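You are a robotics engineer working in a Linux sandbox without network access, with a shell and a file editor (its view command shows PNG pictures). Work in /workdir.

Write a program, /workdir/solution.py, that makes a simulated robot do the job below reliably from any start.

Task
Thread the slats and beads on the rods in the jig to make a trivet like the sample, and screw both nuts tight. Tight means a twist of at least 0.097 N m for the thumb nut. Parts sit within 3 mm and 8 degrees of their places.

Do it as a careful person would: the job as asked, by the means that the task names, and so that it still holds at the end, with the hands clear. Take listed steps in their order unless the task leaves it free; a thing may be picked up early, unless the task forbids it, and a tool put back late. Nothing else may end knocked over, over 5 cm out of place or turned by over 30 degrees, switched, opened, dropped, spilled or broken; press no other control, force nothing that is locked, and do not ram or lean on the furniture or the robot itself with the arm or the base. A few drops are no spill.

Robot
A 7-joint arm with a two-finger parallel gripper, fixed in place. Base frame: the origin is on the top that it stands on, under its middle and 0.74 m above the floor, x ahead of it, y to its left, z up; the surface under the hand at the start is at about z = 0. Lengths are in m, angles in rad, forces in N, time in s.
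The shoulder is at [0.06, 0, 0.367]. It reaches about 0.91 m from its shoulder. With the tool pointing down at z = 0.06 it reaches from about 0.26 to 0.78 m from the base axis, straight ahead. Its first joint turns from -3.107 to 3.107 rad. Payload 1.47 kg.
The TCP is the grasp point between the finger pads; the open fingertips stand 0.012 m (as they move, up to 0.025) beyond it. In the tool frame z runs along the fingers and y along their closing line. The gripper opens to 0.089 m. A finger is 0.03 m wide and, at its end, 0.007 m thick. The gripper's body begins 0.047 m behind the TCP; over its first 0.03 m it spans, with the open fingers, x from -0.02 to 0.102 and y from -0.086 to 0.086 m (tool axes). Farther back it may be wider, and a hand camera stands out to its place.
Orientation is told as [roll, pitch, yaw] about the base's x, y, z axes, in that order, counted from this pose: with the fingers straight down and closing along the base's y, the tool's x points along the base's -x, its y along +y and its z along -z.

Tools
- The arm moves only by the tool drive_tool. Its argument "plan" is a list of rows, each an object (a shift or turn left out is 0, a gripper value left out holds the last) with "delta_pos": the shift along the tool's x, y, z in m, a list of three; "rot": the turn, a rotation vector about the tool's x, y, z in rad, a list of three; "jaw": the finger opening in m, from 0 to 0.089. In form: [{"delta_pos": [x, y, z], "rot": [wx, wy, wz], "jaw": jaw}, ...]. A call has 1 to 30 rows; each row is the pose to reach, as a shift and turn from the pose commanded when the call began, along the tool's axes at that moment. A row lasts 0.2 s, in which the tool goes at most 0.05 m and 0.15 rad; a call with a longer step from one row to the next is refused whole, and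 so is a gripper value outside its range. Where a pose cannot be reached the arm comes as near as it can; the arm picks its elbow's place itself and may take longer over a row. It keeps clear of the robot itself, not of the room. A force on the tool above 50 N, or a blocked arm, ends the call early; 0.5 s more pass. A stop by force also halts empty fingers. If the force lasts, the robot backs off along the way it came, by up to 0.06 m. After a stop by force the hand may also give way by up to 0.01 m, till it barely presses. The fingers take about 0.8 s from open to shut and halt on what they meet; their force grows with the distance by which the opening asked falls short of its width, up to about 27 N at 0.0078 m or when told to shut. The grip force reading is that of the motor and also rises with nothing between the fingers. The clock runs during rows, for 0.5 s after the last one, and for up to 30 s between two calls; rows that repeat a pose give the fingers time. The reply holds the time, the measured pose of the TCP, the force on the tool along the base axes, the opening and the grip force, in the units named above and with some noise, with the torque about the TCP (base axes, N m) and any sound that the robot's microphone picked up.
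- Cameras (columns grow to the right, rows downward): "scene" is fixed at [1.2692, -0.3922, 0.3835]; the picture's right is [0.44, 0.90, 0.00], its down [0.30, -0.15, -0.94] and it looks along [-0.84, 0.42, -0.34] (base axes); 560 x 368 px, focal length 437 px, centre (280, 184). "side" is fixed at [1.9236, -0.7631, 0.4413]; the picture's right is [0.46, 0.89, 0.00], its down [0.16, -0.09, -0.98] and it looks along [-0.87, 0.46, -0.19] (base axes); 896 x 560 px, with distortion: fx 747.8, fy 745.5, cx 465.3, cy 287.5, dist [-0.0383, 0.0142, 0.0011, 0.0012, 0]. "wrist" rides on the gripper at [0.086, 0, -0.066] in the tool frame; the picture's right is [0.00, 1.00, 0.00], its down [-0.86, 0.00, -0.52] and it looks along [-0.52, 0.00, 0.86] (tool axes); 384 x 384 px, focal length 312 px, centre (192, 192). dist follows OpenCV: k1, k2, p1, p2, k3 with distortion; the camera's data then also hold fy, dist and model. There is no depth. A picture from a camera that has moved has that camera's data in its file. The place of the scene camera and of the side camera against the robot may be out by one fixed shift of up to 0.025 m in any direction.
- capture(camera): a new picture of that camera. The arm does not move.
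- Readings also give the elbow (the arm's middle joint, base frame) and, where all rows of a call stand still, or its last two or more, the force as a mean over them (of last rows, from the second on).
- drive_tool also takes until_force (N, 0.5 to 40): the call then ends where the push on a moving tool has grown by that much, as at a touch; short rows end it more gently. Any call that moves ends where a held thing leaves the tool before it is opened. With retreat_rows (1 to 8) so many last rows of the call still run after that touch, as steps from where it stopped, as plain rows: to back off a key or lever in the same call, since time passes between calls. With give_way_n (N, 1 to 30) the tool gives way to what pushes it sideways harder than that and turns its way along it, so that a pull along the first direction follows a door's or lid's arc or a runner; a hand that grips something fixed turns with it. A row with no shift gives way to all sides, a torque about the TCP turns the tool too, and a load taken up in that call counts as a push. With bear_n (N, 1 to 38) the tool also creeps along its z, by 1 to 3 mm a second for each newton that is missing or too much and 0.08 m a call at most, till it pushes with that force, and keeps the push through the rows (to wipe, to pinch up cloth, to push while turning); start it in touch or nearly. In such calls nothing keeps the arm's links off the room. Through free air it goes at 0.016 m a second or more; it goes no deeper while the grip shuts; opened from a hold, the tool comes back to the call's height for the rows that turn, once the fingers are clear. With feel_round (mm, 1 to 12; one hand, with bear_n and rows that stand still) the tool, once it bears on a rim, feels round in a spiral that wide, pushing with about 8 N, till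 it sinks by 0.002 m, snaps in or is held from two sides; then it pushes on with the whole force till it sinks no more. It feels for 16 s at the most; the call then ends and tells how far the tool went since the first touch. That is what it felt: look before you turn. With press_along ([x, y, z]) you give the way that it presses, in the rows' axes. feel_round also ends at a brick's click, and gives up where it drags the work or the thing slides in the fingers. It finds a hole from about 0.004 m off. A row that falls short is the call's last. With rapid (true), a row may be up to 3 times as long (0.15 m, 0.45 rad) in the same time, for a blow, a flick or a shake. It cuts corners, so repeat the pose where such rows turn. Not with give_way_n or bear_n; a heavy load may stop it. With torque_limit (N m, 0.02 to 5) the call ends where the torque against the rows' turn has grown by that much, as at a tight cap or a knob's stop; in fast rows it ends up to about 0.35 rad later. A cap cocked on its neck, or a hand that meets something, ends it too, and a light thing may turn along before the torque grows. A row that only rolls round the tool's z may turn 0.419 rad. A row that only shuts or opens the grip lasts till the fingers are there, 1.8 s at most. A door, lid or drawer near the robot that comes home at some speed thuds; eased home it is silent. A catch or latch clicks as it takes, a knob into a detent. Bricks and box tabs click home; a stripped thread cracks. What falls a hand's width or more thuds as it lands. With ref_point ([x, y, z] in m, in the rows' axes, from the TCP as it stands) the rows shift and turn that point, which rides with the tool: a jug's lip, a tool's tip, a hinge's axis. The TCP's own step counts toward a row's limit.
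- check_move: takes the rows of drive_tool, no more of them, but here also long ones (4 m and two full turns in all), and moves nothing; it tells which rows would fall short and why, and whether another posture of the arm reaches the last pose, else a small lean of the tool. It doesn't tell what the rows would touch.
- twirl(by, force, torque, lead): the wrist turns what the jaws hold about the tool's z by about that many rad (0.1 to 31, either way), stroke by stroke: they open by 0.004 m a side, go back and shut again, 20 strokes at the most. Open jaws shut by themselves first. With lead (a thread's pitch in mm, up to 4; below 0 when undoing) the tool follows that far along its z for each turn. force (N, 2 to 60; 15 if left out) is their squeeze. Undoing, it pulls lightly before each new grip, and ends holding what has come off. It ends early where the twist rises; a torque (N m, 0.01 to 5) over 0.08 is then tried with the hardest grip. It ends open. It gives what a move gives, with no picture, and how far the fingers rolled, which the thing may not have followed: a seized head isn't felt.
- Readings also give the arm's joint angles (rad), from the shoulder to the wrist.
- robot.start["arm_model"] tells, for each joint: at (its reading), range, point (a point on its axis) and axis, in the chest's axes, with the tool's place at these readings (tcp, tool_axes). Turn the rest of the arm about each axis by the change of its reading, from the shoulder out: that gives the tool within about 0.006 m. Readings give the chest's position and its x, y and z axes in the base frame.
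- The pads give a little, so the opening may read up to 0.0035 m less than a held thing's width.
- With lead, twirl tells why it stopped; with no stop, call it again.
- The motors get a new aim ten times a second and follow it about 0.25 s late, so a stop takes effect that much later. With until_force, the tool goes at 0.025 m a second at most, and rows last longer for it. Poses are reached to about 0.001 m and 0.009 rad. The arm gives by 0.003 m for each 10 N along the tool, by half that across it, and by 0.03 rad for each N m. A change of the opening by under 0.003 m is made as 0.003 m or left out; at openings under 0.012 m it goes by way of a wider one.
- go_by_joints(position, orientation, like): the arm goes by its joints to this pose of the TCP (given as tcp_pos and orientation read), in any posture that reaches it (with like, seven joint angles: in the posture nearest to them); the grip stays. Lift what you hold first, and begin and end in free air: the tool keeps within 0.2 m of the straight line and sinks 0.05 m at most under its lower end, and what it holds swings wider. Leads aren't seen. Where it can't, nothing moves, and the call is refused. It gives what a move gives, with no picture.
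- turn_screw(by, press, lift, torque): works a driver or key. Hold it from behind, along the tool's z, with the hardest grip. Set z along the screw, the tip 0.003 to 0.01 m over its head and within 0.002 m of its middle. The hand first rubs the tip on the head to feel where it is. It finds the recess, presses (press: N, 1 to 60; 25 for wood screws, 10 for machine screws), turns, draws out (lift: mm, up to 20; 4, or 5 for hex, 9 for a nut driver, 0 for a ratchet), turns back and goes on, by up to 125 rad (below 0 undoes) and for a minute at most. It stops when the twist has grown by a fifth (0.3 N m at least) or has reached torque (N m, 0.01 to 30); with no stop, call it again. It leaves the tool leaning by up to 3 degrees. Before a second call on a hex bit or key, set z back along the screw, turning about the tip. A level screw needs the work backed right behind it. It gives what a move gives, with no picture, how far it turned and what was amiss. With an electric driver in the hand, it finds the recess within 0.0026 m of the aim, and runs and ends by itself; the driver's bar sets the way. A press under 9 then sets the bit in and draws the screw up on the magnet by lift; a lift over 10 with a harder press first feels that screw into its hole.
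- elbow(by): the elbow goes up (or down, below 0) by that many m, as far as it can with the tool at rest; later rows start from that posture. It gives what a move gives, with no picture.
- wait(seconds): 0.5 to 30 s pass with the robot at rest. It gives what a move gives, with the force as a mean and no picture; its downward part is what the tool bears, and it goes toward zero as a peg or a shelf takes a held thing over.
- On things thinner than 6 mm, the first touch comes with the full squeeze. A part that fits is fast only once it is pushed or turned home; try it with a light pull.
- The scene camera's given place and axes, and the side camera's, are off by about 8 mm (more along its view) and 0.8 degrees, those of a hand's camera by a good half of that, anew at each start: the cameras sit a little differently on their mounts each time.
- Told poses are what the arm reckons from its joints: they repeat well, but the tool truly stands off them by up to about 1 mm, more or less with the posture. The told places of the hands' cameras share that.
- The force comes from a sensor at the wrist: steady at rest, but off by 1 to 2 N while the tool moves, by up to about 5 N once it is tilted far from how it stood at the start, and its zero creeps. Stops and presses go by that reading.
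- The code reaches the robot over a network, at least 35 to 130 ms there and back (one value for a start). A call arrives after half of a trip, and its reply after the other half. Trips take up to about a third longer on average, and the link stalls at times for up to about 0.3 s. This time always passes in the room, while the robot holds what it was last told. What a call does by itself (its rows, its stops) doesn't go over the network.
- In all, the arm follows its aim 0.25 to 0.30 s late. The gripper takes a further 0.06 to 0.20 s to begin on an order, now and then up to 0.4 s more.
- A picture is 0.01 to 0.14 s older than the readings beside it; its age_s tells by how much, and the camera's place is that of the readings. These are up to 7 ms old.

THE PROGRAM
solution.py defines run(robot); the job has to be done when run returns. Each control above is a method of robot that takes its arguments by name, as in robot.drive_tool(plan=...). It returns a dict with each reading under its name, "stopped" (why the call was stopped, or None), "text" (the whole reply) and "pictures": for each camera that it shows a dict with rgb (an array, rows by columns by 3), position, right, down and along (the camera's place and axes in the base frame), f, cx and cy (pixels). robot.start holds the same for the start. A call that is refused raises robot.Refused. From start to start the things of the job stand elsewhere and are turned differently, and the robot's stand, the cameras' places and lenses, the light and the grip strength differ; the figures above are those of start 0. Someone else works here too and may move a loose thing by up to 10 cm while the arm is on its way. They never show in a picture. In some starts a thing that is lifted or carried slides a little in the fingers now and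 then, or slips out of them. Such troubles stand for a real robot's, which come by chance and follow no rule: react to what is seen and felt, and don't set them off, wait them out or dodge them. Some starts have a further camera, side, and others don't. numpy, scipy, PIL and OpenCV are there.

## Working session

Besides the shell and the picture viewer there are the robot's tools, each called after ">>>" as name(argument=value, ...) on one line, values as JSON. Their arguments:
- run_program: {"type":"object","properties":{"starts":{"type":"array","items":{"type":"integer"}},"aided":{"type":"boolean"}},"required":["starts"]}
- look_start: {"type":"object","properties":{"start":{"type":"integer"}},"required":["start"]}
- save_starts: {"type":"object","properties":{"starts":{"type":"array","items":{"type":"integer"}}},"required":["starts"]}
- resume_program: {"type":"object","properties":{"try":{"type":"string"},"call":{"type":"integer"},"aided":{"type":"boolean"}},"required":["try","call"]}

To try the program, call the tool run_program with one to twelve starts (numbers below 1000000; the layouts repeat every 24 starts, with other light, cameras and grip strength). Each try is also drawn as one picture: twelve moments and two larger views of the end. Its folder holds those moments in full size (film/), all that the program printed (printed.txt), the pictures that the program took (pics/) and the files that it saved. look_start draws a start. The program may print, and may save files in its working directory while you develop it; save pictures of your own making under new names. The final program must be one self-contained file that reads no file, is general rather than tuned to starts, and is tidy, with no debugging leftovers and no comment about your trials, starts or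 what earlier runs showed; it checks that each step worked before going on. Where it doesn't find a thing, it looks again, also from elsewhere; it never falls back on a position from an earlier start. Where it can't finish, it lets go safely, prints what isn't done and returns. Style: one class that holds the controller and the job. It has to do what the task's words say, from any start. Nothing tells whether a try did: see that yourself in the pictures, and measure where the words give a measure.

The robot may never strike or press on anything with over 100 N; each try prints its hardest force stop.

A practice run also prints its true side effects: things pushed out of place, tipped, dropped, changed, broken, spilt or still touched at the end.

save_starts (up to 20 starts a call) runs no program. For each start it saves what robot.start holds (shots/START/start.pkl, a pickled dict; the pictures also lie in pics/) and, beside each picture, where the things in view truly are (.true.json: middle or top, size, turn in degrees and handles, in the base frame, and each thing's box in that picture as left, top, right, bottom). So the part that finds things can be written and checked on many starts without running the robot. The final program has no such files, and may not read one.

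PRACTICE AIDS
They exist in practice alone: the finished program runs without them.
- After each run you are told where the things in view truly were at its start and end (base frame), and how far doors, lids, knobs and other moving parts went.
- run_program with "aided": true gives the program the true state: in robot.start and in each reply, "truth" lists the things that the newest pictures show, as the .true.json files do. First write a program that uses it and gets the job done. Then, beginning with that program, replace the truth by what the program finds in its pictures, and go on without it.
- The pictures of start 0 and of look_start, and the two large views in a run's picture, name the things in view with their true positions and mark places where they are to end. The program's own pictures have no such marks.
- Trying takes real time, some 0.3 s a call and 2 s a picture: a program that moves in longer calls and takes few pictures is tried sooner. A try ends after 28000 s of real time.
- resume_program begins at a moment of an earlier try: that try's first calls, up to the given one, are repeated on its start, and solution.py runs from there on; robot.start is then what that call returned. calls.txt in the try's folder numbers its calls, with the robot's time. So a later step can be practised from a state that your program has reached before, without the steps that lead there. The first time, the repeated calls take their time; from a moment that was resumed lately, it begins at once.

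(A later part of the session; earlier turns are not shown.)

```bash
cd /workdir && cat src/e_plan.py src/f_handle.py
```

```text
    # ------------------------------------------------------------------ planning

    def obstacles(self, without=None):
        """Points on everything that the hand must not touch."""
        parts = [self.surface(part) for part in self.loose if part is not without]
        rods = [lattice(rod + FIRST_SLAT_TOP * UP, rod + ROD_TOP * UP, 0.004) for rod in self.rods]
        return np.vstack([self.scenery, *parts, *rods, *self.towers(0.008)])

    def corners(self, gap):
        """Corners of the boxes round the fingers and the hand, in tool axes."""
        boxes = np.vstack([self.finger_boxes(gap), HAND_BOXES])
        return boxes[:, list(product((0, 1), repeat=3)), [0, 1, 2]].reshape(-1, 3)

    def clearance(self, places, R, gap, points):
        """Least distance from the hand to the points, at one or more places of the tool."""
        boxes = np.vstack([self.finger_boxes(gap), HAND_BOXES])
        middles, halves = boxes.mean(1), np.diff(boxes, axis=1)[:, 0] / 2
        halves[4:] += 0.003
        local, least = points @ R, 0.02
        for place in np.atleast_2d(places) @ R:
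            near = local[(abs(local - (place + [0.025, 0, -0.135])) < [0.1, 0.1, 0.18]).all(1)] - place
            if len(near):
                outside = abs(near[:, None] - middles) - halves
                least = min(least, (norm(np.maximum(outside, 0)) + np.minimum(outside.max(-1), 0)).min())
            if least < -0.002:
                break
        return least

    def arm_clear(self, p, R, points):
        """Whether the arm can take a pose with its wrist and forearm clear of the points."""
        joints = self.posture(p, R)
        if joints is None:
            return False
        _, _, axes, links = self.forward(joints)
        forearm = np.vstack([np.linspace(links[5], links[3], 8)[:4] + side * axes[5] for side in (-0.04, 0.04)])
        distances = norm(points[points[:, 2] > 0.04][:, None] - forearm)
        return min(distances.min(), forearm[:, 2].min()) > 0.058

    def wrist_room(self, p, R):
        """Room between the towers and the wrist at a pose, wherever the arm puts its elbow."""
        ring = p + (WRIST[1] * CIRCLE - WRIST[0] * UP) @ R.T
        tops = np.vstack(self.towers(0.04) + [rod + ROD_TOP * UP for rod in self.rods])
        return norm(ring[:, None] - tops).min()

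    def passes(self, p, R, points):
        """Whether the arm, the hand and its load all have room to spare at a pose."""
        load = self.surface(self.placed(self.held, p, R))
        near = points[((points > load.min(0) - 0.015) & (points < load.max(0) + 0.015)).all(1)]
        return ((norm(near[:, None] - load) > 0.015).all() and self.clearance(p, R, self.gap, points) > 0.01
                and self.arm_clear(p, R, points) and self.wrist_room(p, R) > 0.06)

    def best_pose(self, options, points):
        """The option of least cost that can be reached, tight clearance counted as a cost."""
        best = None
        for option in sorted(options, key=lambda option: option.cost):
            p, R = option.p, option.R
            if best and option.cost >= best.cost:
                break
            if not self.within_reach(p, R) or any(
                    norm(p - place) < 0.06 and norm(R[:, 2] - axes[:, 2]) < 0.1 for place, axes in self.barred):
                continue
            for exit_way in [UP] + [-R[:, 2]] * int(-0.99 < R[2, 2] < -0.7):
                bend, top = self.way_out(p, R, exit_way)
                way = np.vstack([np.linspace(p, bend, 6), np.linspace(bend, top, 8)[1:],
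                                 p + getattr(option, "pull", 0)])
                if not self.within_reach(way, R):
                    continue
                room = self.clearance(way, R, option.gap, points)
                if option.gap > 0.032:
                    room = min(room, self.clearance(p, R, 0.03, points))
                cost = option.cost + 20 * max(0, 1 - room / 0.005) ** 2
                if (room > -0.001 and (not best or cost < best.cost)
                        and all(self.arm_clear(place, R, points) for place in (p, way[3], bend, top))):
                    best = Record(**{**vars(option), "cost": cost, "room": room, "exit_way": exit_way})
        return best

    def round_grips(self, part):
        """Ways to grip a bead or a nut by its sides, in the fingers' middle or near an edge."""
        azimuth, bottom = bearing(part.c - SHOULDER), self.surface(part)[:, 2].min()
        tips = bottom + (0.0065 if bottom > 0.006 else 0.0035) - 0.001 * (not part.upright)
        headings = azimuth + np.arange(-10, 11) * np.pi / 12
        if not part.upright:
            lengthwise = bearing(part.R[:, 2]) + np.array([0, -0.2, 0.2, np.pi, np.pi - 0.2, np.pi + 0.2])
            headings = np.r_[lengthwise, headings[::2]]
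        for heading, pitch, spare in product(headings, np.arange(-4, 5) * 0.175, (0.014, 0.007)):
            R, gap = hand(heading, pitch), WIDTH[part.kind] + spare
            lowest = (self.corners(gap) @ R.T)[:, 2].min()
            for x, extra in product((0, -0.0095, 0.0095), (0, 0.004 if part.upright else 0.002)):
                p = part.c - R @ [x, 0, TIP]
                p[2] = tips + extra - 0.001 * (pitch != 0) - lowest
                shallow = max(0, (p + R @ [x, 0, TIP])[2] - tips)
                cost = (1.5 * (spare < 0.01) + 1000 * shallow + 3 * (pitch != 0) + 6 * abs(pitch)
                        + 0.5 * abs(wrap(heading - azimuth)))
                if part.upright:
                    cost += 2 * (x != 0)
                else:
                    aligned = R[:2, 0] @ part.R[:2, 2] / norm(R[:2, 0])
                    cost += min(100 * (1 - abs(aligned)), 15) + 8 * (x >= 0) + 8 * (part.kind == "nut" and aligned < 0)
                if shallow < 0.0045:
                    yield Record(p=p, R=R, gap=gap, cost=cost, square=pitch == 0, part=part)

    def slat_grips(self, part):
        """Ways to grip a slat across; one on its side is taken near its top edge."""
        azimuth, frame = bearing(part.c - SHOULDER), self.face_up(part.R)
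        section = lattice(SLAT * [0, -0.5, -0.5], SLAT * [0, 0.5, 0.5], 1.0) @ part.R.T
        top_edges = section[np.argsort(section @ frame[:, 2])[2:]]
        bites = {0.0115: 0, 0.0085: 1, 0.0055: 4, 0.0035: 9} if part.upright else {0.0055: 0, 0.008: 3, 0.0035: 9}
        for flip, pitch, roll in product((0, np.pi), np.arange(-5, 6) * 0.12, np.arange(-6, 7) * 0.08):
            R = frame @ hand(flip, pitch, roll)
            turning = abs(wrap(bearing(R[:, 0]) - azimuth))
            if turning > 2.8 or self.stretch(part.c - 0.07 * turn(azimuth * UP)[:, 0], R) > REACH[1]:
                continue
            for spare in (0.014, 0.008, 0.005):
                gap = np.ptp(section @ R[:, 1]) + spare
                lowest = (self.corners(gap) @ R.T)[:, 2].min()
                for along, bite in product((0, -0.018, 0.018, -0.04, 0.04, -0.06, 0.06), bites):
                    square = pitch == 0 and roll == 0 and abs(along) < 0.02
                    x = -0.01 * np.clip(pitch / 0.35, -1, 1)
                    p = part.c + along * frame[:, 0] - R @ [x, 0, TIP - bite - (top_edges @ R[:, 2]).max()]
                    if p[2] + lowest > 0.0012:
                        cost = (bites[bite] + 300 * (0.014 - spare) + 60 * abs(along) + 3 * (not square)
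                                + 5 * abs(pitch) + 15 * abs(roll) + 0.5 * turning)
                        yield Record(p=p, R=R, gap=gap, cost=cost, square=square, part=part)

    def askew_grips(self, part):
        """Ways to grip a far slat askew by its nearer end, so that the jaws swing it round."""
        azimuth, body = bearing(part.c - SHOULDER), lattice(-SLAT / 2, SLAT / 2, 0.004) @ part.R.T + part.c
        for length, swivel, along in product((part.R[:, 0], -part.R[:, 0]), np.linspace(0.2, 0.8, 5), (0.055, 0.04)):
            off = wrap(bearing(length) - azimuth)
            if not 0.7 < abs(off) < 1.8:
                continue
            pivot, spin = part.c - along * length, turn(-np.sign(off) * swivel * UP)
            swung = Record(**{**vars(part), "c": pivot + spin @ (along * length), "R": spin @ part.R})
            for pitch, roll, depth in product((0.45, 0.6, 0.72), (0, 0.1, 0.2), (0.005, 0.002, -0.001, -0.0035)):
                R = hand(bearing(spin @ length), pitch, -np.sign(off) * roll)
                p = pivot - depth * UP - R @ [-0.015, 0, TIP]
                x, y, z = ((body - p) @ R).T
                between = y[(abs(x) < 0.018) & (z < TIP + 0.002)]
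                p, gap = p + R[:, 1] * (between.min() + between.max()) / 2, np.ptp(between) + 0.01
                if p[2] + (self.corners(gap) @ R.T)[:, 2].min() > 0.0012:
                    cost = 12 + 12 * swivel + 10 * roll + 3 * pitch + 60 * along + 1000 * (0.005 - depth)
                    yield Record(p=p, R=R, gap=gap, cost=cost, square=False, part=swung)

    def drags(self, part, points):
        """Ways to draw a part into the open with the shut fingertips pressed on its top."""
        azimuth, body = bearing(part.c - SHOULDER), self.surface(part)
        walls = KDTree(points[(points[:, 2] > body[:, 2].min() + 0.004) & (points[:, 2] < 0.06), :2])
        spots = [part.c]
        if part.kind not in PROFILE:
            spots = lattice([-0.06, -0.004, 0], [0.06, 0.004, 0], 0.06) @ self.face_up(part.R).T + part.c
            spots = [*spots, part.c]
        leans = [(0, 0), *product((-0.7, -0.35, 0.35, 0.7), [0]), *product([0], (-0.7, -0.35, 0.35, 0.7))]
        for pull in 0.04 * CIRCLE[::2]:
            rooms = [walls.query((body + share * pull)[:, :2])[0].min() for share in np.linspace(0, 1, 9)]
            on_table = norm((self.free_table - part.c - 1.7 * pull)[:, :2]).min() < 0.015
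            if not on_table or min(rooms) < min(rooms[0], 0.003) - 0.001:
                continue
            for spot, swing, (pitch, roll) in product(spots, np.arange(12) * np.pi / 6, leans):
                R = hand(bearing(part.R[:, 0]) + swing, pitch, roll)
                edge = [-0.015 * np.sign(pitch), 0.007 * np.sign(roll), TIP]
                turning = abs(wrap(bearing(R[:, 0]) - azimuth))
                cost = (400 * max(0, 0.025 - rooms[-1]) + 50 * abs(norm(part.c + pull - SHOULDER) - 0.5)
                        + 3 * abs(pitch + roll) + 0.5 * turning + 20 * norm(spot - part.c))
                if turning < 2.7:
                    yield Record(p=spot + HEIGHT[part.kind] / 2 * UP - R @ edge, R=R, gap=0, cost=cost, pull=pull)

    def grip_for(self, part):
        """The best grip on a part, or a drag where there is none or where grips keep failing."""
        points, grip = self.obstacles(part), None
        if self.failures_at(part) % 3 < 2:
            grips = self.round_grips(part) if part.kind in PROFILE else [
                *self.slat_grips(part), *self.askew_grips(part)]
            grip = self.best_pose(grips, points)
        return grip or self.best_pose(self.drags(part, points), points)

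    def failures_at(self, part):
        return sum(norm(part.c - place) < 0.02 for place in self.failures)

    def clear_spots(self, lean):
        """Ways to set the held part on bare table; lean is the tool's axes at heading zero."""
        apron = lattice([-0.13, -0.065, 0], [0.13, 0.065, 0], 0.003)
        taken = np.vstack([self.surface(part) for part in self.loose]
                          + [apron @ tower.R.T + tower.c for tower in (self.jig, self.sample)])
        cells = np.round(self.free_table[:, :2] / 0.004).astype(int) + 300
        free = np.zeros((600, 600), bool)
        free[tuple(cells.T)] = True
        free[tuple((np.round(taken[:, :2] / 0.004).astype(int) + 300).T)] = False
        room = ndimage.distance_transform_edt(free) * 0.004
        for spot, swing in product(lattice([0, -0.7, 0], [0.7, 0.7, 0], 0.02), np.arange(-4, 5) * np.pi / 6):
            if not 0.3 < norm(spot - SHOULDER) < 0.62:
                continue
            R = turn((bearing(spot - SHOULDER) + swing) * UP) @ lean
            body = self.surface(self.held) @ R.T
            p = spot - [*(R @ self.held.c)[:2], body[:, 2].min()]
            margin = room[tuple((np.round((p + body)[:, :2] / 0.004).astype(int) + 300).T)].min()
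            if margin > 0.012 and self.stretch(p + 0.15 * UP, R) > 0.23 and self.stretch(p + CRUISE * UP, R) < 0.62:
                aside = abs((p + body - self.jig.c) @ self.jig.R[:, 1]).max()
                cost = (3 * norm(spot[:2] - self.p[:2]) + 0.5 * abs(swing) + 150 * max(0, 0.04 - margin)
                        + 40 * max(0, aside - 0.22) + 200 * max(0, 0.09 - self.wrist_room(p, R)))
                yield Record(p=p, R=R, gap=0.034, cost=cost)

    # ------------------------------------------------------------------ handling

    def holding(self):
        """Whether the part is still between the fingers."""
        if self.held and self.gap < WIDTH[self.held.kind] - 0.005:
            print(f"A {self.held.kind} part has slipped out of the fingers.")
            self.held = None
        return self.held is not None

    @staticmethod
    def placed(part, p, R):
        """A part given in tool axes, in the base frame."""
        return Record(**{**vars(part), "c": p + R @ part.c, "R": R @ part.R})

    @staticmethod
    def taken(part, p, R):
        """A part given in the base frame, in tool axes."""
        return Record(**{**vars(part), "c": (part.c - p) @ R, "R": R.T @ part.R})

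    def close_views(self, grip):
        """Views from both sides of the hovering hand's place, and last from that place."""
        (p, R), points, views = self.aim, self.obstacles(), []
        for side in (-1, 1):
            for shift in (0.04, 0.02):
                beside = p + side * shift * R[:, 1] + 0.025 * grip.exit_way
                if self.within_reach(beside, R) and self.clearance(beside, R, grip.gap, points) > 0.008:
                    self.go(beside)
                    views.append(self.look())
                    break
        self.go(p)
        return views + [self.look()]

    def measure(self, part, views):
        """Bring a part's record up to date from close views. False if it is not there."""
        freedom = [0.01, 0.01, 0.01, *[0 if part.kind in PROFILE else 0.1] * 3]
        starts = (part, self.attitude(part, part.views + views), self.fit(part, views, freedom, (12, 9, 6, 4)))
        seen = max((self.attitude(self.fit(start, views, freedom), views) for start in starts),
                   key=lambda seen: seen.match)
        found = seen.match > 0.55 and norm(seen.c - part.c) < 0.02
        if found:
            vars(part).update(vars(seen))
        return found

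    def inspect(self, part):
        """Hover over a part and measure it. Returns the grip for it, or None if it is gone."""
        for attempt in range(3):
            grip = self.grip_for(part)
            if not grip:
                return None
            hover = grip.p + 0.045 * grip.exit_way
            if attempt and norm(self.p - hover) < 0.012 and norm(turn_vector(self.R.T @ grip.R)) < 0.2:
                self.exit_way = grip.exit_way
                return grip if self.go(hover, grip.R, jaw=grip.gap) else None
            guard = {"until_force": 8} if grip.room < 0.003 else {}
            if not self.travel(hover, grip.R, grip.exit_way, grip.gap, **guard):
                return None
            if attempt < 2 and not self.measure(part, self.close_views(grip)):
                return None
        return grip

    def drag(self, grip):
        """Press the fingertips on the part below them and draw it aside."""
        if not self.go(self.aim[0] - 0.026 * grip.exit_way, until_force=2, step=0.002):
            self.go(self.aim[0] + grip.pull, bear_n=4, press_along=(-UP @ self.R).tolist(), step=0.003)
            self.aim, self.exit_way = (self.p, self.R), UP

    def pick(self, part):
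        """Take a part from where it lies. False if that did not work."""
        grip = self.inspect(part)
        if not grip:
            return False
        self.settle(grip.p + 0.02 * grip.exit_way, grip.R, 0.0007, until_force=6)
        if grip.gap == 0:
            self.drag(grip)
            return False
        down = self.go(self.aim[0] - 0.02 * grip.exit_way, until_force=6, step=0.004)
        if not down and norm(self.p - grip.p) > 0.003:
            return False
        self.set_jaw(0)
        if not -0.003 < self.gap - WIDTH[part.kind] < 0.007:
            self.set_jaw(grip.gap)
            return False
        self.loose = [other for other in self.loose if other is not part]
        self.held = self.taken(grip.part, self.p, self.R)
        self.held.c[1] = 0
        self.held.square = grip.square and self.gap < WIDTH[part.kind] + 0.0013
        if part.kind not in PROFILE:
            length = self.held.R[:, 0] * [1, 0, not self.held.square]
            flat = turn([0, -np.arctan(length[2] / length[0]), 0])
            self.held.R = max(flat @ QUARTER_TURNS, key=lambda R: (R * self.held.R).sum())
        return True

    def lean_for_setting_down(self):
        """Tool axes, at heading zero, for setting the held part down, and if it then tips upright."""
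        part = self.held
        if part.kind in PROFILE:
            aligned = abs(part.R[0, 2]) if part.kind == "bead" else part.R[0, 2]
            if not part.upright and part.c[0] < -0.005 and aligned > 0.95:
                return hand(0, np.pi / 3), True
            return turn(-bearing(self.R[:, 0]) * UP) @ self.R, False
        if not part.upright and part.square:
            return hand(0, 0, 0.9), True
        return hand(0, np.arctan(part.R[2, 0] / part.R[0, 0])), False

    def put_down(self):
        """Set the held part on a bare spot, standing it up if it was taken for that."""
        lean, tips_over = self.lean_for_setting_down()
        for _ in range(4):
            spot = self.best_pose(self.clear_spots(lean), self.obstacles())
            arrived = spot and self.carry(spot.p + 0.03 * spot.exit_way, spot.R, spot.exit_way)
            if not self.holding():
                return
            if arrived:
                break
        else:
            raise RuntimeError("no bare spot to set a part on could be reached")
        self.go(spot.p - 0.006 * UP, until_force=3, step=0.002)
        part = self.placed(self.held, self.p, self.R)
        self.let_go(0.0045)
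        self.go(self.aim[0] - 0.02 * self.R[:, 2] + 0.002 * UP, step=0.002)
        if not tips_over:
            part.views = []
            self.loose.append(self.rested(part, part.R, (0,)))

    def let_go(self, spare=0.012):
        self.set_jaw(self.gap + spare)
        self.held = None

    def fetch(self, kind):
        """Get a part of this kind into the fingers, upright and gripped squarely."""
        for _ in range(12):
            parts = [part for part in self.loose if part.kind == kind]
            if parts:
                part = min(parts, key=lambda part: self.from_stack(part.c) + self.failures_at(part))
                if not self.pick(part):
                    print(f"A {kind} part could not be taken from where it was seen.")
                    self.failures.append(part.c)
                elif self.held.upright and self.held.square:
                    return
                else:
                    self.put_down()
                    if not self.short_of(kind):
                        continue
            self.search()
        raise RuntimeError(f"no {kind} part could be picked up")

    def from_stack(self, place):
        """Distance of a place from the line of the stack."""
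        x, y, _ = abs((place - self.jig.c) @ self.jig.R)
        return np.hypot(max(0, x - SLAT[0] / 2), y)

    def make_room(self):
        """Move the nuts away from where the stack will stand in the hand's way."""
        for _ in range(4):
            close = [part for part in self.loose if part.kind == "nut" and self.from_stack(part.c) < 0.07]
            if not close:
                return
            picked = self.pick(close[0])
            if picked:
                self.put_down()
            if not picked or self.short_of("nut"):
                self.search()
```

```bash
cd /workdir && cat src/g_build.py src/z_run.py src/b_motion.py
```

```text
    # ------------------------------------------------------------------ building

    def check_held(self):
        """Measure the part in the fingers from a picture; False if it does not show there."""
        view = self.look()
        part = self.placed(self.held, view.p, view.R)
        if part.kind in PROFILE:
            part.R = view.R * [1, -1, -1]
            best = self.fit(part, [view], [0.01, 0.001, 0, 0, 0, 0], (10, 6, 3, 2, 2))
        else:
            best = self.fit(part, [view], [0.01, 0.0005, 0.001, 0, 0, 0.005], holes=True)
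            for x, pitch in product((0, -0.004, 0.004, -0.008, 0.008), (0, -0.06, 0.06, -0.12, 0.12)):
                if best.match > 0.62:
                    break
                slid = Record(**{**vars(part), "c": part.c + x * part.R[:, 0], "R": part.R @ turn([0, pitch, 0])})
                slid = self.fit(slid, [view], [0.01, 0.0005, 0.003, 0, 0.1, 0.005], holes=True)
                best = slid if slid.support > 1.1 * best.support else best
        shows = best.match > (0.6 if part.kind in PROFILE else 0.5)
        if shows:
            self.held = self.taken(best, view.p, view.R)
            self.held.c[1] = 0
        return shows

    def over_rods(self, place):
        """The tool's pose that holds the part just on the rods' tips."""
        R = hand(bearing(self.jig.R[:, 0]))
        if self.held.kind not in PROFILE:
            length = self.held.R[:, 0] * np.sign(self.held.R[0, 0])
            R = R @ turn([0, np.arcsin(length[2]), 0])
        return place + (ROD_TOP + HEIGHT[self.held.kind] / 2) * UP - R @ self.held.c, R

    def feel_for_hole(self):
        """Rub the held part round on the rod's tip. True if it sinks on to the rod."""
        height = self.p[2]
        self.read(self.robot.drive_tool(plan=[{}] * 2, bear_n=4, feel_round=2))
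        self.aim = (self.p, self.R)
        return self.holding() and self.p[2] < height - 0.0025

    def start_on_rods(self, place, depth):
        """Bring the held part over its place and lower it by depth past the rods' tips."""
        p, R = self.over_rods(place)
        aside = np.copysign(0.1, (self.p - place) @ self.jig.R[:, 1]) * self.jig.R[:, 1]
        if not self.carry(p + 0.02 * UP + aside, R):
            return False
        for x, y in ((0, 0), (0, 0), (2, 0), (-2, 0), (0, 2), (0, -2), (3.5, 0), (-3.5, 0)):
            if not (self.holding() and self.check_held()):
                return False
            p, R = self.over_rods(place + self.jig.R @ [x, y, 0] / 1000)
            if not (self.go(p + 0.015 * UP, R) and self.holding()):
                return False
            self.settle(p + 0.006 * UP, R, until_force=4)
            if self.go(self.aim[0] - (0.006 + depth) * UP, until_force=4, step=0.002):
                return self.holding()
            felt = self.p[2] - ROD_TOP - HEIGHT[self.held.kind] / 2
            if self.held.kind == "nut" and self.holding() and self.feel_for_hole():
                return True
            if self.holding() and self.held.kind in PROFILE and abs(felt - self.held.c[2]) < 0.012:
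                self.held.c[2] = felt
            self.go(self.aim[0] + 0.03 * UP)
        return False

    def thread(self, place, seat):
        """Thread the held part, carry it down as far as the hand can follow, and let it go."""
        if not self.start_on_rods(place, 0.005):
            return
        p, R = self.aim
        points = np.vstack([lattice(rod + seat * UP, rod + ROD_TOP * UP, 0.004) for rod in self.rods])
        lowest = seat + 0.0015 + HEIGHT[self.held.kind] / 2 - (R @ self.held.c)[2]
        while p[2] > lowest and self.clearance(p - 0.001 * UP, R, self.gap, points) > 0.002:
            p = p - 0.001 * UP
        self.go(p, until_force=6, step=0.005)
        self.let_go()

    def seen_seated(self, kind, place, seat):
        """Look from the side whether a threaded part lies on its seat."""
        part = Record(kind=kind, c=place + (seat + HEIGHT[kind] / 2) * UP, R=self.jig.R)
        for side in (-1.5, -0.9):
            for view in self.view_of(part.c, bearing(self.jig.R[:, 0]) + side, (-0.3, 0), 0.29):
                if kind in PROFILE:
                    seen = self.fit(part, [view], [0.001, 0.001, 0.001, 0, 0, 0], (3, 2, 2))
                else:
                    seen = self.fit(part, [view], [0.001, 0.0003, 0.003, 0.02, 0.03, 0.003])
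                if seen.match > 0.66 and abs(self.surface(seen)[:, 2].max() - seat - HEIGHT[kind]) < 0.003:
                    return True
        return False

    def felt_seated(self, kind, place, seat):
        """Feel from the side for a threaded part on its seat: press a slat home, pinch a bead."""
        R = hand(bearing(self.jig.R[:, 0]) - np.pi / 2, -0.72)
        on_seat = place + seat * UP - R @ [0.015, 0, TIP]
        if not self.travel(on_seat + (ROD_TOP + 0.015 - seat) * UP, R, jaw=0.024):
            raise RuntimeError("the stack could not be reached")
        self.go(on_seat + 0.003 * UP, until_force=8, step=0.005)
        above_top = self.p[2] - on_seat[2] - HEIGHT[kind]
        if above_top > 0.004:
            raise RuntimeError("a part is jammed on the rods")
        if kind != "bead":
            return above_top > -0.004
        self.set_jaw(0)
        width = self.gap
        self.set_jaw(0.024)
        return width > WIDTH["bead"] - 0.004

    def count_in(self, kind, rods):
        """Note that a part now sits on the rods with these numbers."""
        self.wanted[kind] -= 1
        for k in rods:
            self.stack[k] += HEIGHT[kind]
        if kind not in PROFILE:
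            self.deck = max(self.stack)

    def add(self, kind, rods):
        """Add one part to the stack, on the rods with these numbers."""
        place, seat = np.mean([self.rods[k] for k in rods], 0), max(self.stack[k] for k in rods)
        for _ in range(6):
            self.fetch(kind)
            self.thread(place, seat)
            if self.holding():
                self.put_down()
            elif self.from_stack(self.p) < 0.02 and (self.seen_seated(kind, place, seat)
                                                     or self.felt_seated(kind, place, seat)):
                self.count_in(kind, rods)
                return
            print(f"A {kind} part did not get to its place on the stack.")
            self.search()
        raise RuntimeError(f"a {kind} part could not be threaded")

    def nut_height(self, rod, guess):
        """Open the fingers round a nut on its rod and measure its height; None if it is gone."""
        self.set_jaw(0.024)
        self.go(rod + (guess + NUT_GRIP) * UP, hand(bearing(rod - SHOULDER)))
        view = self.look()
        fits = [self.fit(Record(kind="nut", c=rod + (guess + shift) * UP, R=np.eye(3)), [view],
                         [0.0002, 0.0002, 0.01, 0, 0, 0], (6, 3, 2, 2)) for shift in (0, -0.003)]
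        nut = max(fits, key=lambda fit: fit.match)
        return nut.c[2] if nut.match > 0.45 else None

    def grip_nut(self, rod, height, wound):
        """Grip a nut on its rod, with the wrist wound back by an angle. False if none is there."""
        self.settle(rod + (height + NUT_GRIP) * UP, hand(bearing(rod - SHOULDER) + wound), 0.0007)
        self.set_jaw(0)
        gripped = abs(self.gap - WIDTH["nut"]) < 0.003
        if not gripped:
            self.set_jaw(0.024)
        return gripped

    def tighten(self, rod, height):
        """Turn a seated nut on in small steps till it is well past tight. Returns the twist."""
        self.set_jaw(0.024)
        self.go(self.aim[0], hand(bearing(rod - SHOULDER)))
        idle = np.mean([self.robot.wait(seconds=0.5)["ft_torque"][2] for _ in range(4)])
        if not self.grip_nut(rod, height, 1.5):
            return 0
        last = twist = 0
        for step in range(120):
            now = self.read(self.robot.drive_tool(plan=[{"rot": [0, 0, 0.025]}] * 2))["ft_torque"][2] - idle
            twist, last = max(twist, min(now, last)), now
            if twist > 1.6 * TIGHT or (step > 40 and twist < 0.04):
                break
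        self.aim = (self.p, self.R)
        self.set_jaw(0.024)
        return twist

    def screw(self, rod):
        """Set the held nut on a rod and turn it tight. False if it did not get on the rod."""
        if not self.start_on_rods(rod, 0.0035) and (self.holding() or self.from_stack(self.p) > 0.005):
            return False
        self.held = None
        height, seat = ROD_TOP + HEIGHT["nut"] / 2 - 0.004, self.deck + HEIGHT["nut"] / 2
        for _ in range(18):
            height = self.nut_height(rod, height)
            if height is None or not self.grip_nut(rod, height, STROKE / 2):
                return False
            p, R = self.aim
            sink = THREAD_PITCH * STROKE / (2 * np.pi) + 0.001 * (height > seat + 0.004)
            free = self.drive([(p - share * sink * UP, R @ turn(share * STROKE * UP)) for share in (0.5, 1)],
                              torque_limit=0.06)
            twist = self.tighten(rod, height) if not free and height < seat + 0.002 else 0
            if twist > 1.15 * TIGHT:
                print(f"A nut is tight, with a twist of {twist:.3f} N m.")
                return True
        raise RuntimeError("a nut would not turn tight")

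    def fasten(self, k):
        """Fetch a nut and screw it tight on the rod with this number."""
        for _ in range(5):
            self.fetch("nut")
            if self.screw(self.rods[k]):
                self.count_in("nut", [k])
                return
            if self.holding():
                self.put_down()
            print("A nut did not get on its rod.")
            self.search()
        raise RuntimeError("a nut could not be set on its rod")

    def build(self):
        self.survey()
        self.make_room()
        for colour in self.order:
            self.add("bead", [0])
            self.add("bead", [1])
            self.add(colour, [0, 1])
        self.fasten(0)
        self.fasten(1)

    def withdraw(self):
        """Set down what the hand holds and take the hand clear of the work."""
        if self.holding():
            try:
                self.put_down()
            except RuntimeError:
                self.go(self.aim[0] * [1, 1, 0], until_force=3, step=0.005)
                self.let_go()
        elif self.gap < 0.02:
            self.set_jaw(0.024)
        self.rise()

    def work(self):
        """Do the whole job, or say what is left of it."""
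        try:
            self.build()
            print("The trivet is built and both nuts are tight.")
        except Exception as problem:
            left = ", ".join(f"{count} x {kind}" for kind, count in self.wanted.items() if count)
            print(f"Not finished: {problem}. Still to be fitted: {left}.")
        self.withdraw()


def run(robot):
    TrivetMaker(robot).work()
    # ------------------------------------------------------------------ motion

    def read(self, reply):
        self.p = np.array(reply["tcp_pos"])
        self.R = Rotation.from_euler("xyz", reply["orientation"]).as_matrix() @ ZERO_ORIENTATION
        self.joints = np.array(reply["joint angles"])
        self.gap = reply["finger_gap"]
        self.force = np.array(reply["ft_force"])
        self.reply = reply
        return reply

    def forward(self, joints):
        """Tool pose, joint axes and points on them for these joint angles."""
        R, shift, axes, points = np.eye(3), self.chest, [], []
        for axis, point, angle in zip(self.arm["axis"], self.arm["point"], joints - self.arm["at"]):
            axes.append(R @ axis)
            points.append(R @ point + shift)
            R = R @ turn(axis * angle)
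            shift = points[-1] - R @ point
        return R @ self.arm["tcp"] + shift, R @ self.arm["tool_axes"].T, np.array(axes), np.array(points)

    def stretch(self, p, R):
        """Distance from the shoulder to the wrist's centre, for one or more places of the tool."""
        x, y, z = ((SHOULDER + self.chest - p) @ R).T
        return np.hypot(np.hypot(x, y) - WRIST[1], z + WRIST[0])

    def within_reach(self, p, R):
        stretch = self.stretch(p, R)
        return REACH[0] < stretch.min() and stretch.max() < REACH[1]

    def posture(self, p, R):
        """Joint angles for a pose with the elbow up, or None where it is out of reach."""
        low, high = self.arm["range"].T + [[0.03], [-0.03]]
        low[3], low[6], high[6] = 0.47, low[6] + 0.15, high[6] - 0.15
        azimuth = bearing(p - SHOULDER)
        joints = np.array([azimuth, 0.3, 0, 1.7, 0, 1.1, wrap(azimuth - bearing(R[:, 0]))])
        for _ in range(30):
            at, axes_now, axes, points = self.forward(joints)
            error = np.r_[p - at, 0.3 * cv2.Rodrigues(R @ axes_now.T)[0][:, 0]]
            if norm(error) < 3e-4:
                return joints
            jacobian = np.vstack([np.cross(axes, at - points).T, 0.3 * axes.T])
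            jacobian[:, 2] = 0
            step = jacobian.T @ np.linalg.solve(jacobian @ jacobian.T + 1e-4 * np.eye(6), error)
            joints = np.clip(joints + step * min(1, 0.4 / abs(step).max()), low, high)
        return None

    def rows(self, poses):
        p0, R0 = self.aim
        return [{"delta_pos": (R0.T @ (p - p0)).tolist(), "rot": turn_vector(R0.T @ R).tolist()}
                for p, R in poses]

    def drive(self, waypoints, jaw=None, step=0.04, **guard):
        """Go straight from waypoint to waypoint. False if the arm stopped or fell short."""
        poses, (p0, R0) = [], self.aim
        for p, R in waypoints:
            spin = turn_vector(R0.T @ R)
            count = int(max(1, np.ceil(norm(p - p0) / step), np.ceil(norm(spin) / 0.14)))
            poses += [(p0 + (p - p0) * t, R0 @ turn(spin * t))
                      for t in np.arange(1, count + 1) / count]
            p0, R0 = p, R
        if not guard:
            poses.append(poses[-1])
        for first in range(0, len(poses), 30):
            batch = poses[first:first + 30]
            plan = self.rows(batch)
            if jaw is not None:
                plan[0]["jaw"] = jaw
            reply = self.read(self.robot.drive_tool(plan=plan, **guard))
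            self.aim = batch[-1]
            if (reply["stopped"] or norm(self.p - self.aim[0]) > 0.005
                    or norm(turn_vector(self.R.T @ self.aim[1])) > 0.04):
                self.aim = (self.p, self.R)
                return False
        return True

    def go(self, p, R=None, **options):
        return self.drive([(p, self.aim[1] if R is None else R)], **options)

    def set_jaw(self, opening):
        self.read(self.robot.drive_tool(plan=[{"jaw": opening}] * 2))

    def settle(self, p, R, tolerance=0.0005, **guard):
        """Go to a pose and take out the error that the joints' friction leaves."""
        arrived = self.go(p, R, **guard)
        for _ in range(3):
            error = p - self.p
            if not arrived or norm(error[:2]) < tolerance:
                break
            arrived = self.go(self.aim[0] + 0.7 * error)

    def underside(self, R):
        """Height of the lowest point of the hand and its load, counted from the TCP."""
        points = self.corners(0.03)
        if self.held:
            points = np.vstack([points, self.surface(self.held)])
        return (points @ R.T)[:, 2].min()

    def way_out(self, p, R, exit_way):
        """The way from p to cruising height, first along exit_way: its bend and its end."""
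        bend = p + exit_way * max(0, BEND - p[2]) / exit_way[2]
        return bend, np.r_[bend[:2], max(bend[2], CRUISE - self.underside(R))]

    def stretched(self, p, R):
        """The place moved outward till the upper arm no longer leans back, and the joints there."""
        for shift in np.arange(10) * 0.025:
            place = p + shift * turn(bearing(p - SHOULDER) * UP)[:, 0]
            joints = self.posture(place, R)
            if joints is not None and joints[1] > -0.2:
                return place, joints
        return p, self.posture(p, R)

    def swing(self, p, R):
        """Go by the joints to a pose in free air, with the elbow on top and clear of the mast."""
        place, joints = p, self.posture(p, R)
        if joints is None:
            return False
        way = np.linspace(self.joints, joints, 12)
        if ((way[:, 1] < -0.25) & (abs(way[:, 0] - MAST) < 0.8)).any():
            if self.joints[1] < -0.25:
                self.go(self.stretched(*self.aim)[0])
            place, joints = self.stretched(p, R)
        orientation = Rotation.from_matrix(R @ ZERO_ORIENTATION.T).as_euler("xyz")
        try:
            reply = self.read(self.robot.go_by_joints(
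                position=place.tolist(), orientation=orientation.tolist(), like=joints.tolist()))
        except self.robot.Refused:
            way = [self.forward(angles)[:2] for angles in np.linspace(self.joints, joints, 7)[1:-1]]
            height = max(self.p[2], p[2])
            return self.drive([(np.r_[at[:2], height], axes) for at, axes in way] + [(place, R), (p, R)])
        if reply["stopped"] or norm(self.p - place) > 0.005:
            self.aim = (self.p, self.R)
            return False
        self.aim = (place, R)
        return norm(p - place) < 0.002 or self.go(p)

    def rise(self):
        """Leave the table the way the hand came."""
        p, R = self.aim
        bend, top = self.way_out(p, R, self.exit_way)
        risen = norm(top - p) < 0.002 or self.drive([(bend, R), (top, R)])
        if risen:
            self.exit_way = UP
        return risen

    def travel(self, p, R, exit_way=UP, jaw=None, **guard):
        """Rise, cross over at cruising height and come down to a pose, at last against exit_way."""
        bend, top = self.way_out(p, R, exit_way)
        if not self.rise():
            return False
        if self.swing(top, R):
            if jaw is not None and abs(jaw - self.gap) > 0.002:
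                self.set_jaw(jaw)
            self.exit_way = exit_way
            if norm(top - p) < 0.002 or self.drive([(bend, R), (p, R)], **guard):
                return True
        if not (self.held and self.reply["stopped"]):
            self.barred.append((p, R))
        return False

    def low_way(self, p, R):
        """Poses from here to a pose that keep the held part as low as the things between allow."""
        ends = [self.posture(*self.aim), self.posture(p, R)]
        if any(joints is None for joints in ends):
            return []
        count = int(max(norm((p - self.p)[:2]) / 0.018, abs(ends[1] - ends[0]).max() / 0.11)) + 2
        poses = [self.forward(joints)[:2] for joints in np.linspace(*ends, count)]
        points, levels = self.obstacles(), []
        for at, axes in poses:
            for level in np.linspace(LOW, CRUISE, 8):
                if self.passes(np.r_[at[:2], level - self.underside(axes)], axes, points):
                    break
            levels.append(level)
        first, last = (at[2] + self.underside(axes) for at, axes in (poses[0], poses[-1]))
        levels = np.r_[first, ndimage.maximum_filter1d(levels, 5), last]
        levels = np.minimum(np.maximum.accumulate(levels), np.maximum.accumulate(levels[::-1])[::-1])
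        return [(np.r_[at[:2], level - self.underside(axes)], axes)
                for (at, axes), level in zip(poses, levels[1:])] + [(p, R)]

    def carry(self, p, R, exit_way=UP):
        """Bring the held part to a pose, keeping it low so that it comes to no harm if it slips."""
        if self.exit_way[2] < 1 and not self.go(self.way_out(*self.aim, self.exit_way)[0]):
            return False
        self.exit_way = UP
        way = self.low_way(self.way_out(p, R, exit_way)[0] if exit_way[2] < 1 else p, R)
        if way and self.drive(way):
            self.exit_way = exit_way
            return norm(way[-1][0] - p) < 0.002 or self.go(p)
        return self.holding() and self.travel(p, R, exit_way)
```

```bash
cd /workdir && cat dev/t_n3.py dev/picrun.py dev/e11.py dev/rec.py; ls; ls runs 2>/dev/null | tail -20
```

```text
from picrun import *
def darkness(m,part,views):
    cs,ws=[0],[1e-6]
    for view in views:
        middle=np.array([0,0,-HEIGHT['nut']/2]); eye=(m.camera(view)[0]-part.c)@part.R-middle
        px=m.project(view,(middle+np.array([0.0013*CIRCLE,0.0052*CIRCLE]))@part.R.T+part.c)
        if -eye[2]>0.35*norm(eye) and probe(view.clear,px).min()>0.99:
            inside,around=np.log(probe(view.root,px))
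            cs.append(2*np.median((np.median(around,0)-inside).mean(-1))); ws.append(-eye[2]/norm(eye)**3)
    return np.average(cs,weights=ws)
def test(m,tag,vs,c):
    nut=m.fit(Record(kind='nut',c=c,R=np.eye(3)),vs,[.01,.01,.01,0,0,0],(12,9,6,4,3,2))
    sup=(0,BOARD_TOP,JIG[2],m.deck)
    up,down=(m.fit(m.rested(nut,turn([a,0,0]),sup),vs,[.01,.01,0,0,0,0]) for a in (0,np.pi))
    ly=max((m.fit(m.rested(nut,turn(y*UP)@turn([0,np.pi/2,0]),sup),vs,[0,.01,.01,.3,0,0],(4,2,2)) for y in np.arange(12)*np.pi/6),key=lambda f:f.match)
    hue=[np.median(probe(v.hue,m.project(v,nut.c+0.004*CIRCLE)[None]))-m.wood_hue for v in vs]
    print(tag,(nut.c*1000).round(),'up %.2f down %.2f (dark %.2f abs %.2f) lying %.2f (dark %.2f)'%(up.match,down.match,darkness(m,down,vs),m.hole_contrast(down,vs),ly.match,darkness(m,ly,vs)),'hue',np.round(hue,2))
if __name__=='__main__':
    P=Pics('036_start323'); m=P.m
    m.deck=FIRST_SLAT_TOP+5*0.0276; m.stack=[m.deck+0.0172,m.deck]; m.wanted={'bead':0,'nut':1,'pale':0,'dark':0}
    for tag,ns,px,z in (('up',(931,933,936),(192,155),0.02),('inv',(950,952,954),(118,175),0.008),('inv',(986,989,991),(190,222),0.008),('inv',(996,998),(196,205),0.008),('lying',(1383,1385,1387),(192,205),0.008),('lying',(1392,1394,1396),(192,205),0.008),('up',(1437,1439,1441),(192,202),0.008),('invdeck',(1087,1091,1095,1099),(272,173),m.deck+0.008)):
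        vs=[P.view(n,0.029 if 'deck' not in tag else 0.0888) for n in ns]
        test(m,tag,vs,m.on_level(vs[-1],np.array(px),z))
    vs=P.between(955,985); test(m,'inv far',[v for v in vs if probe(v.clear,m.project(v,np.array([0.44,0.066,0.008]))[None,None])[0,0]],m.on_level(P.view(998),np.array([196,205]),0.008))
    for r in ('036_start31%d'%k for k in range(2,10)):
        P=Pics(r); m=P.m; vs=[P.view(n) for n in P.ns[:17]]
        m.wanted={'bead':0,'nut':2,'pale':0,'dark':0}; m.list_parts(vs)
        for p in m.loose:
            test(m,r[-3:]+' far',sorted(p.views,key=lambda v:norm(m.camera(v)[0]-p.c))[:6],p.c)
            close=[P.view(n,0.029) for n in P.ns[17:] if norm(np.array(json.load(open(P.dir+'%03d_wrist.json'%n))['position'])-p.c)<0.19]
            close=[v for v in close if any(norm(d.c-p.c)<0.015 for d in m.detect(v,'nut'))][-3:]
            if close: test(m,r[-3:]+' close',close,p.c)
from dbg import *
import json,glob
class Pics:
    """maker calibrated from the pictures of a plain try"""
    def __init__(s,run):
        s.dir='/workdir/runs/%s/pics/'%run
        s.ns=sorted(int(f.split('/')[-1].split('_')[0]) for f in glob.glob(s.dir+'*_wrist.png'))[1:]
        m=s.m=TrivetMaker(Replay('037_start323')); f='/tmp/pstate_%s.pkl'%run
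        if os.path.exists(f): vars(m).update(pickle.load(open(f,'rb')))
        else:
            it=iter(s.ns)
            m.look=lambda: s.view(next(it)); m.travel=m.go=lambda *a,**k: True; m.align=lambda v: None
            views=m.get_bearings(0); m.map_scenery(views); m.view_of=lambda *a: [m.look()]; m.read_sample()
            del m.look,m.travel,m.go,m.align,m.view_of
            pickle.dump({k:v for k,v in vars(m).items() if k!='robot'},open(f,'wb'))
    def view(s,n,gap=0.0888):
        pic=json.load(open(s.dir+'%03d_wrist.json'%n)); pic={k:np.array(v) for k,v in pic.items()}
        pic['rgb']=cv2.imread(s.dir+'%03d_wrist.png'%n)[...,::-1].copy(); s.m.gap=gap
        v=s.m.view(pic); v.rgb=pic['rgb']; v.i=n; return v
    def between(s,a,b): return [s.view(n) for n in s.ns if a<=n<=b]
def body(m):
    rng = np.random.default_rng(int(m.robot.start['pictures']['wrist']['rgb'].sum()))
    room, dist, fetch = m.make_room, m.from_stack, m.fetch
    choosing = [False]
    def from_stack(c):
        late = m.deck > 0.13
        return dist(c) + (1.0 if choosing[0] and not late and 0.024 < c[2] < 0.034 else 0)
    def fetch2(kind):
        choosing[0] = True
        try: return fetch(kind)
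        finally: choosing[0] = False
    def make_room():
        room()
        for side in (-1, 1):
            m.fetch("bead")
            pts = m.obstacles(); pts = pts[pts[:, 2] > 0.04]
            for _ in range(1500):
                spot = m.jig.c + m.jig.R @ [rng.choice([-0.024, -0.01, 0.01, 0.024]), side * rng.uniform(0.019, 0.03), 0] + (JIG[2] + 0.0075) * UP
                R = hand(bearing(m.jig.R[:, 0]) + rng.choice([0, 0.4, -0.4, 1.2, -1.2, 1.57, -1.57]))
                p = spot - R @ m.held.c
                if m.clearance(np.linspace(p, p + 0.2 * UP, 20), R, 0.024, pts) > 0.002 and m.posture(p, R) is not None: break
            else:
                note("NO SPOT"); m.put_down(); continue
            if not m.travel(p + 0.03 * UP, R, until_force=6):
                note("PARK TOUCH"); m.put_down(); continue
            m.settle(p + 0.01 * UP, R, until_force=4); m.go(m.aim[0] - 0.01 * UP, until_force=3, step=0.002)
            if m.holding():
                part = m.placed(m.held, m.p, m.R); part.views = []; m.let_go(0.0045)
                note("PARKED", (part.c - m.jig.c) @ m.jig.R * 1000)
    m.make_room, m.from_stack, m.fetch = make_room, from_stack, fetch2
    m.survey(); m.make_room()
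    for colour in m.order:
        m.add("bead", [0]); m.add("bead", [1]); m.add(colour, [0, 1])
    print("stack done, searches", m.searches); m.withdraw()
def run(robot): _run(robot, body)


import pickle as _pickle, time as _time
class _Rec:
    """dev only: records every call"""
    def __init__(s, robot):
        s._r = robot; s.start = robot.start; s.Refused = robot.Refused
        s.log = [('start', {}, s._pack(robot.start))]
    def _pack(s, o):
        o = dict(o); o['pictures'] = {k: {**v, 'rgb': cv2.imencode('.png', v['rgb'])[1]} for k, v in o.get('pictures', {}).items() if k != 'side'}
        return o
    def __getattr__(s, name):
        def f(**kw):
            try: o = getattr(s._r, name)(**kw)
            except s.Refused as e: note('    REFUSED', name, str(e)[:200]); s.log.append(('refused', kw, {'pictures': {}})); raise
            for l in o['text'].split('\n'):
                if l.split(':')[0] not in _STD and 'as much as was asked' not in l and 'torque grew' not in l: note('    #%d TEXT' % len(s.log), l[:160])
            s.log.append((name, kw, s._pack(o))); return o
        return f
    def save(s): _pickle.dump(s.log, open('rec.pkl', 'wb'))
_STD = {'taken','stops so far','clock','tcp_pos','orientation','ft_force','mean force','ft_torque','finger_gap','grip_force','joint angles','elbow','chest position','chest axes',"joints allow a turn about the tool's z of",'truth'}
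_notes = []
def note(*a):
    with np.printoptions(precision=2, suppress=True, linewidth=200): _notes.append(' '.join(str(x) for x in a))
def _fmt(x):
    if isinstance(x, Record):
        if hasattr(x, 'kind'):
            t = np.degrees(np.arccos(min(1, abs(x.R[2, 2]))))
            return '%s%s y%.0f t%.0f m%.2f h%.2f v%d' % (x.kind, (x.c * 1000).round(1), np.degrees(bearing(x.R[:, 0] if x.kind not in PROFILE else x.R[:, 2])), t, getattr(x, 'match', -1), getattr(x, 'holes', -1), len(getattr(x, 'views', [])))
        if hasattr(x, 'cost'):
            return 'pose%s tilt %.0f gap %.0f cost %.1f room %.1f sq %s' % ((x.p * 1000).round(0), np.degrees(np.arccos(-x.R[2, 2] * 0.999999)), x.gap * 1000, x.cost, x.room * 1000, getattr(x, 'square', None))
    if isinstance(x, np.ndarray) and x.size < 4: return str((x * 1000).round(1))
    if isinstance(x, (list, np.ndarray)) and len(x) > 2: return '[%d]' % len(x)
    if isinstance(x, float): return '%.4f' % x
    return str(x)[:40]
def _trace(m, r):
    depth = [0]
    def wrapm(name, extra=None):
        f = getattr(m, name, None)
        if f is None: return
        def g(*a, **k):
            depth[0] += 1; t = _time.process_time()
            try: o = f(*a, **k)
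            finally: depth[0] -= 1
            with np.printoptions(suppress=True):
                note(' ' * depth[0] + '#%d %s(%s) -> %s' % (len(r.log) - 1, name, ', '.join(_fmt(x) for x in a), _fmt(o)), extra() if extra else '', '[%.0fs]' % (_time.process_time() - t) if _time.process_time() - t > 8 else '')
            return o
        setattr(m, name, g)
    for n in ('drag', 'list_strays', 'put_down', 'seen_seated', 'screw', 'add', 'start_on_rods', 'grip_for', 'felt_seated', 'nut_height'): wrapm(n)
    def true_near():
        T = next((l[2]['truth'] for l in r.log[::-1] if l[2].get('truth')), [])
        T = [t for t in T if norm(np.array(t['centre']) - m.p) < 0.13]
        if not T: return ''
        t = min(T, key=lambda t: norm((np.array(t['centre']) - m.p)[:2]))
        return 'TRUE %s %s y%.0f t%.0f' % (t['name'], (np.array(t['centre']) * 1000).round(), t['yaw'], t['tilt'])
    wrapm('measure', true_near)
    wrapm('feel_for_hole', lambda: '%s %s' % (_fmt(m.p), m.reply['text'].split('\n')[-1][:150]))
    def twists():
        o = []
        for n, k, rep in r.log[-2::-1]:
            if n != 'drive_tool' or k['plan'][0].get('rot') != [0, 0, 0.025]: break
            o.insert(0, '%.2f' % rep['ft_torque'][2])
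        return ' '.join(o) + ' grip %s F %s' % (r.log[-2][2]['grip_force'], r.log[-2][2]['ft_force'])
    wrapm('tighten', twists)
    wrapm('pick', lambda: 'gap %.1f held %s' % (m.gap * 1000, _fmt(m.held)))
    wrapm('check_held', lambda: _fmt(m.held))
    wrapm('measure_jig', lambda: 'mount %s rods %s %s' % ((m.mount * 1000).round(1), _fmt(m.rods[0]), _fmt(m.rods[1])))
    wrapm('take_stock', lambda: ''.join('\n      ' + _fmt(p) for p in m.loose))
    sw = m.swing
    def swing(p, R):
        n = len(r.log); o = sw(p, R)
        if not o or abs(m.joints[2]) > 0.6: note('    #%d swing' % (len(r.log) - 1), o, r.log[-1][0], p * 1000, m.joints, str(m.reply['stopped'])[:90])
        return o
    m.swing = swing
    ca = m.carry
    def carry(*a):
        o = ca(*a)
        if not o or abs(m.joints[2]) > 0.4: note('    #%d carry' % (len(r.log) - 1), o, a[0] * 1000, m.joints)
        return o
    m.carry = carry
    d = m.drive
    def drive(*a, **k):
        o = d(*a, **k)
        if not o: note('    #%d drive stopped at' % (len(r.log) - 1), m.p * 1000, 'aim', a[0][-1][0] * 1000, 'F', m.force, str(m.reply['stopped'])[:90])
        return o
    m.drive = drive
def _run(robot, body):
    r = _Rec(robot); m = TrivetMaker(r); m.rec = r; _trace(m, r)
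    try: body(m)
    except Exception:
        import traceback; note(traceback.format_exc()); print('EXC', traceback.format_exc().splitlines()[-1])
    finally:
        r.save(); open('notes.txt', 'w').write('\n'.join(_notes) + '\n')
__pycache__
dev
pics
runs
shots
solution.py
src
start0
view
035_start173
035_start175
035_start176
035_start184
036_start312
036_start313
036_start314
036_start315
036_start316
036_start317
036_start318
036_start319
036_start320
036_start321
036_start322
036_start323
037_start323
038_start323
039_start323
040_start323
```

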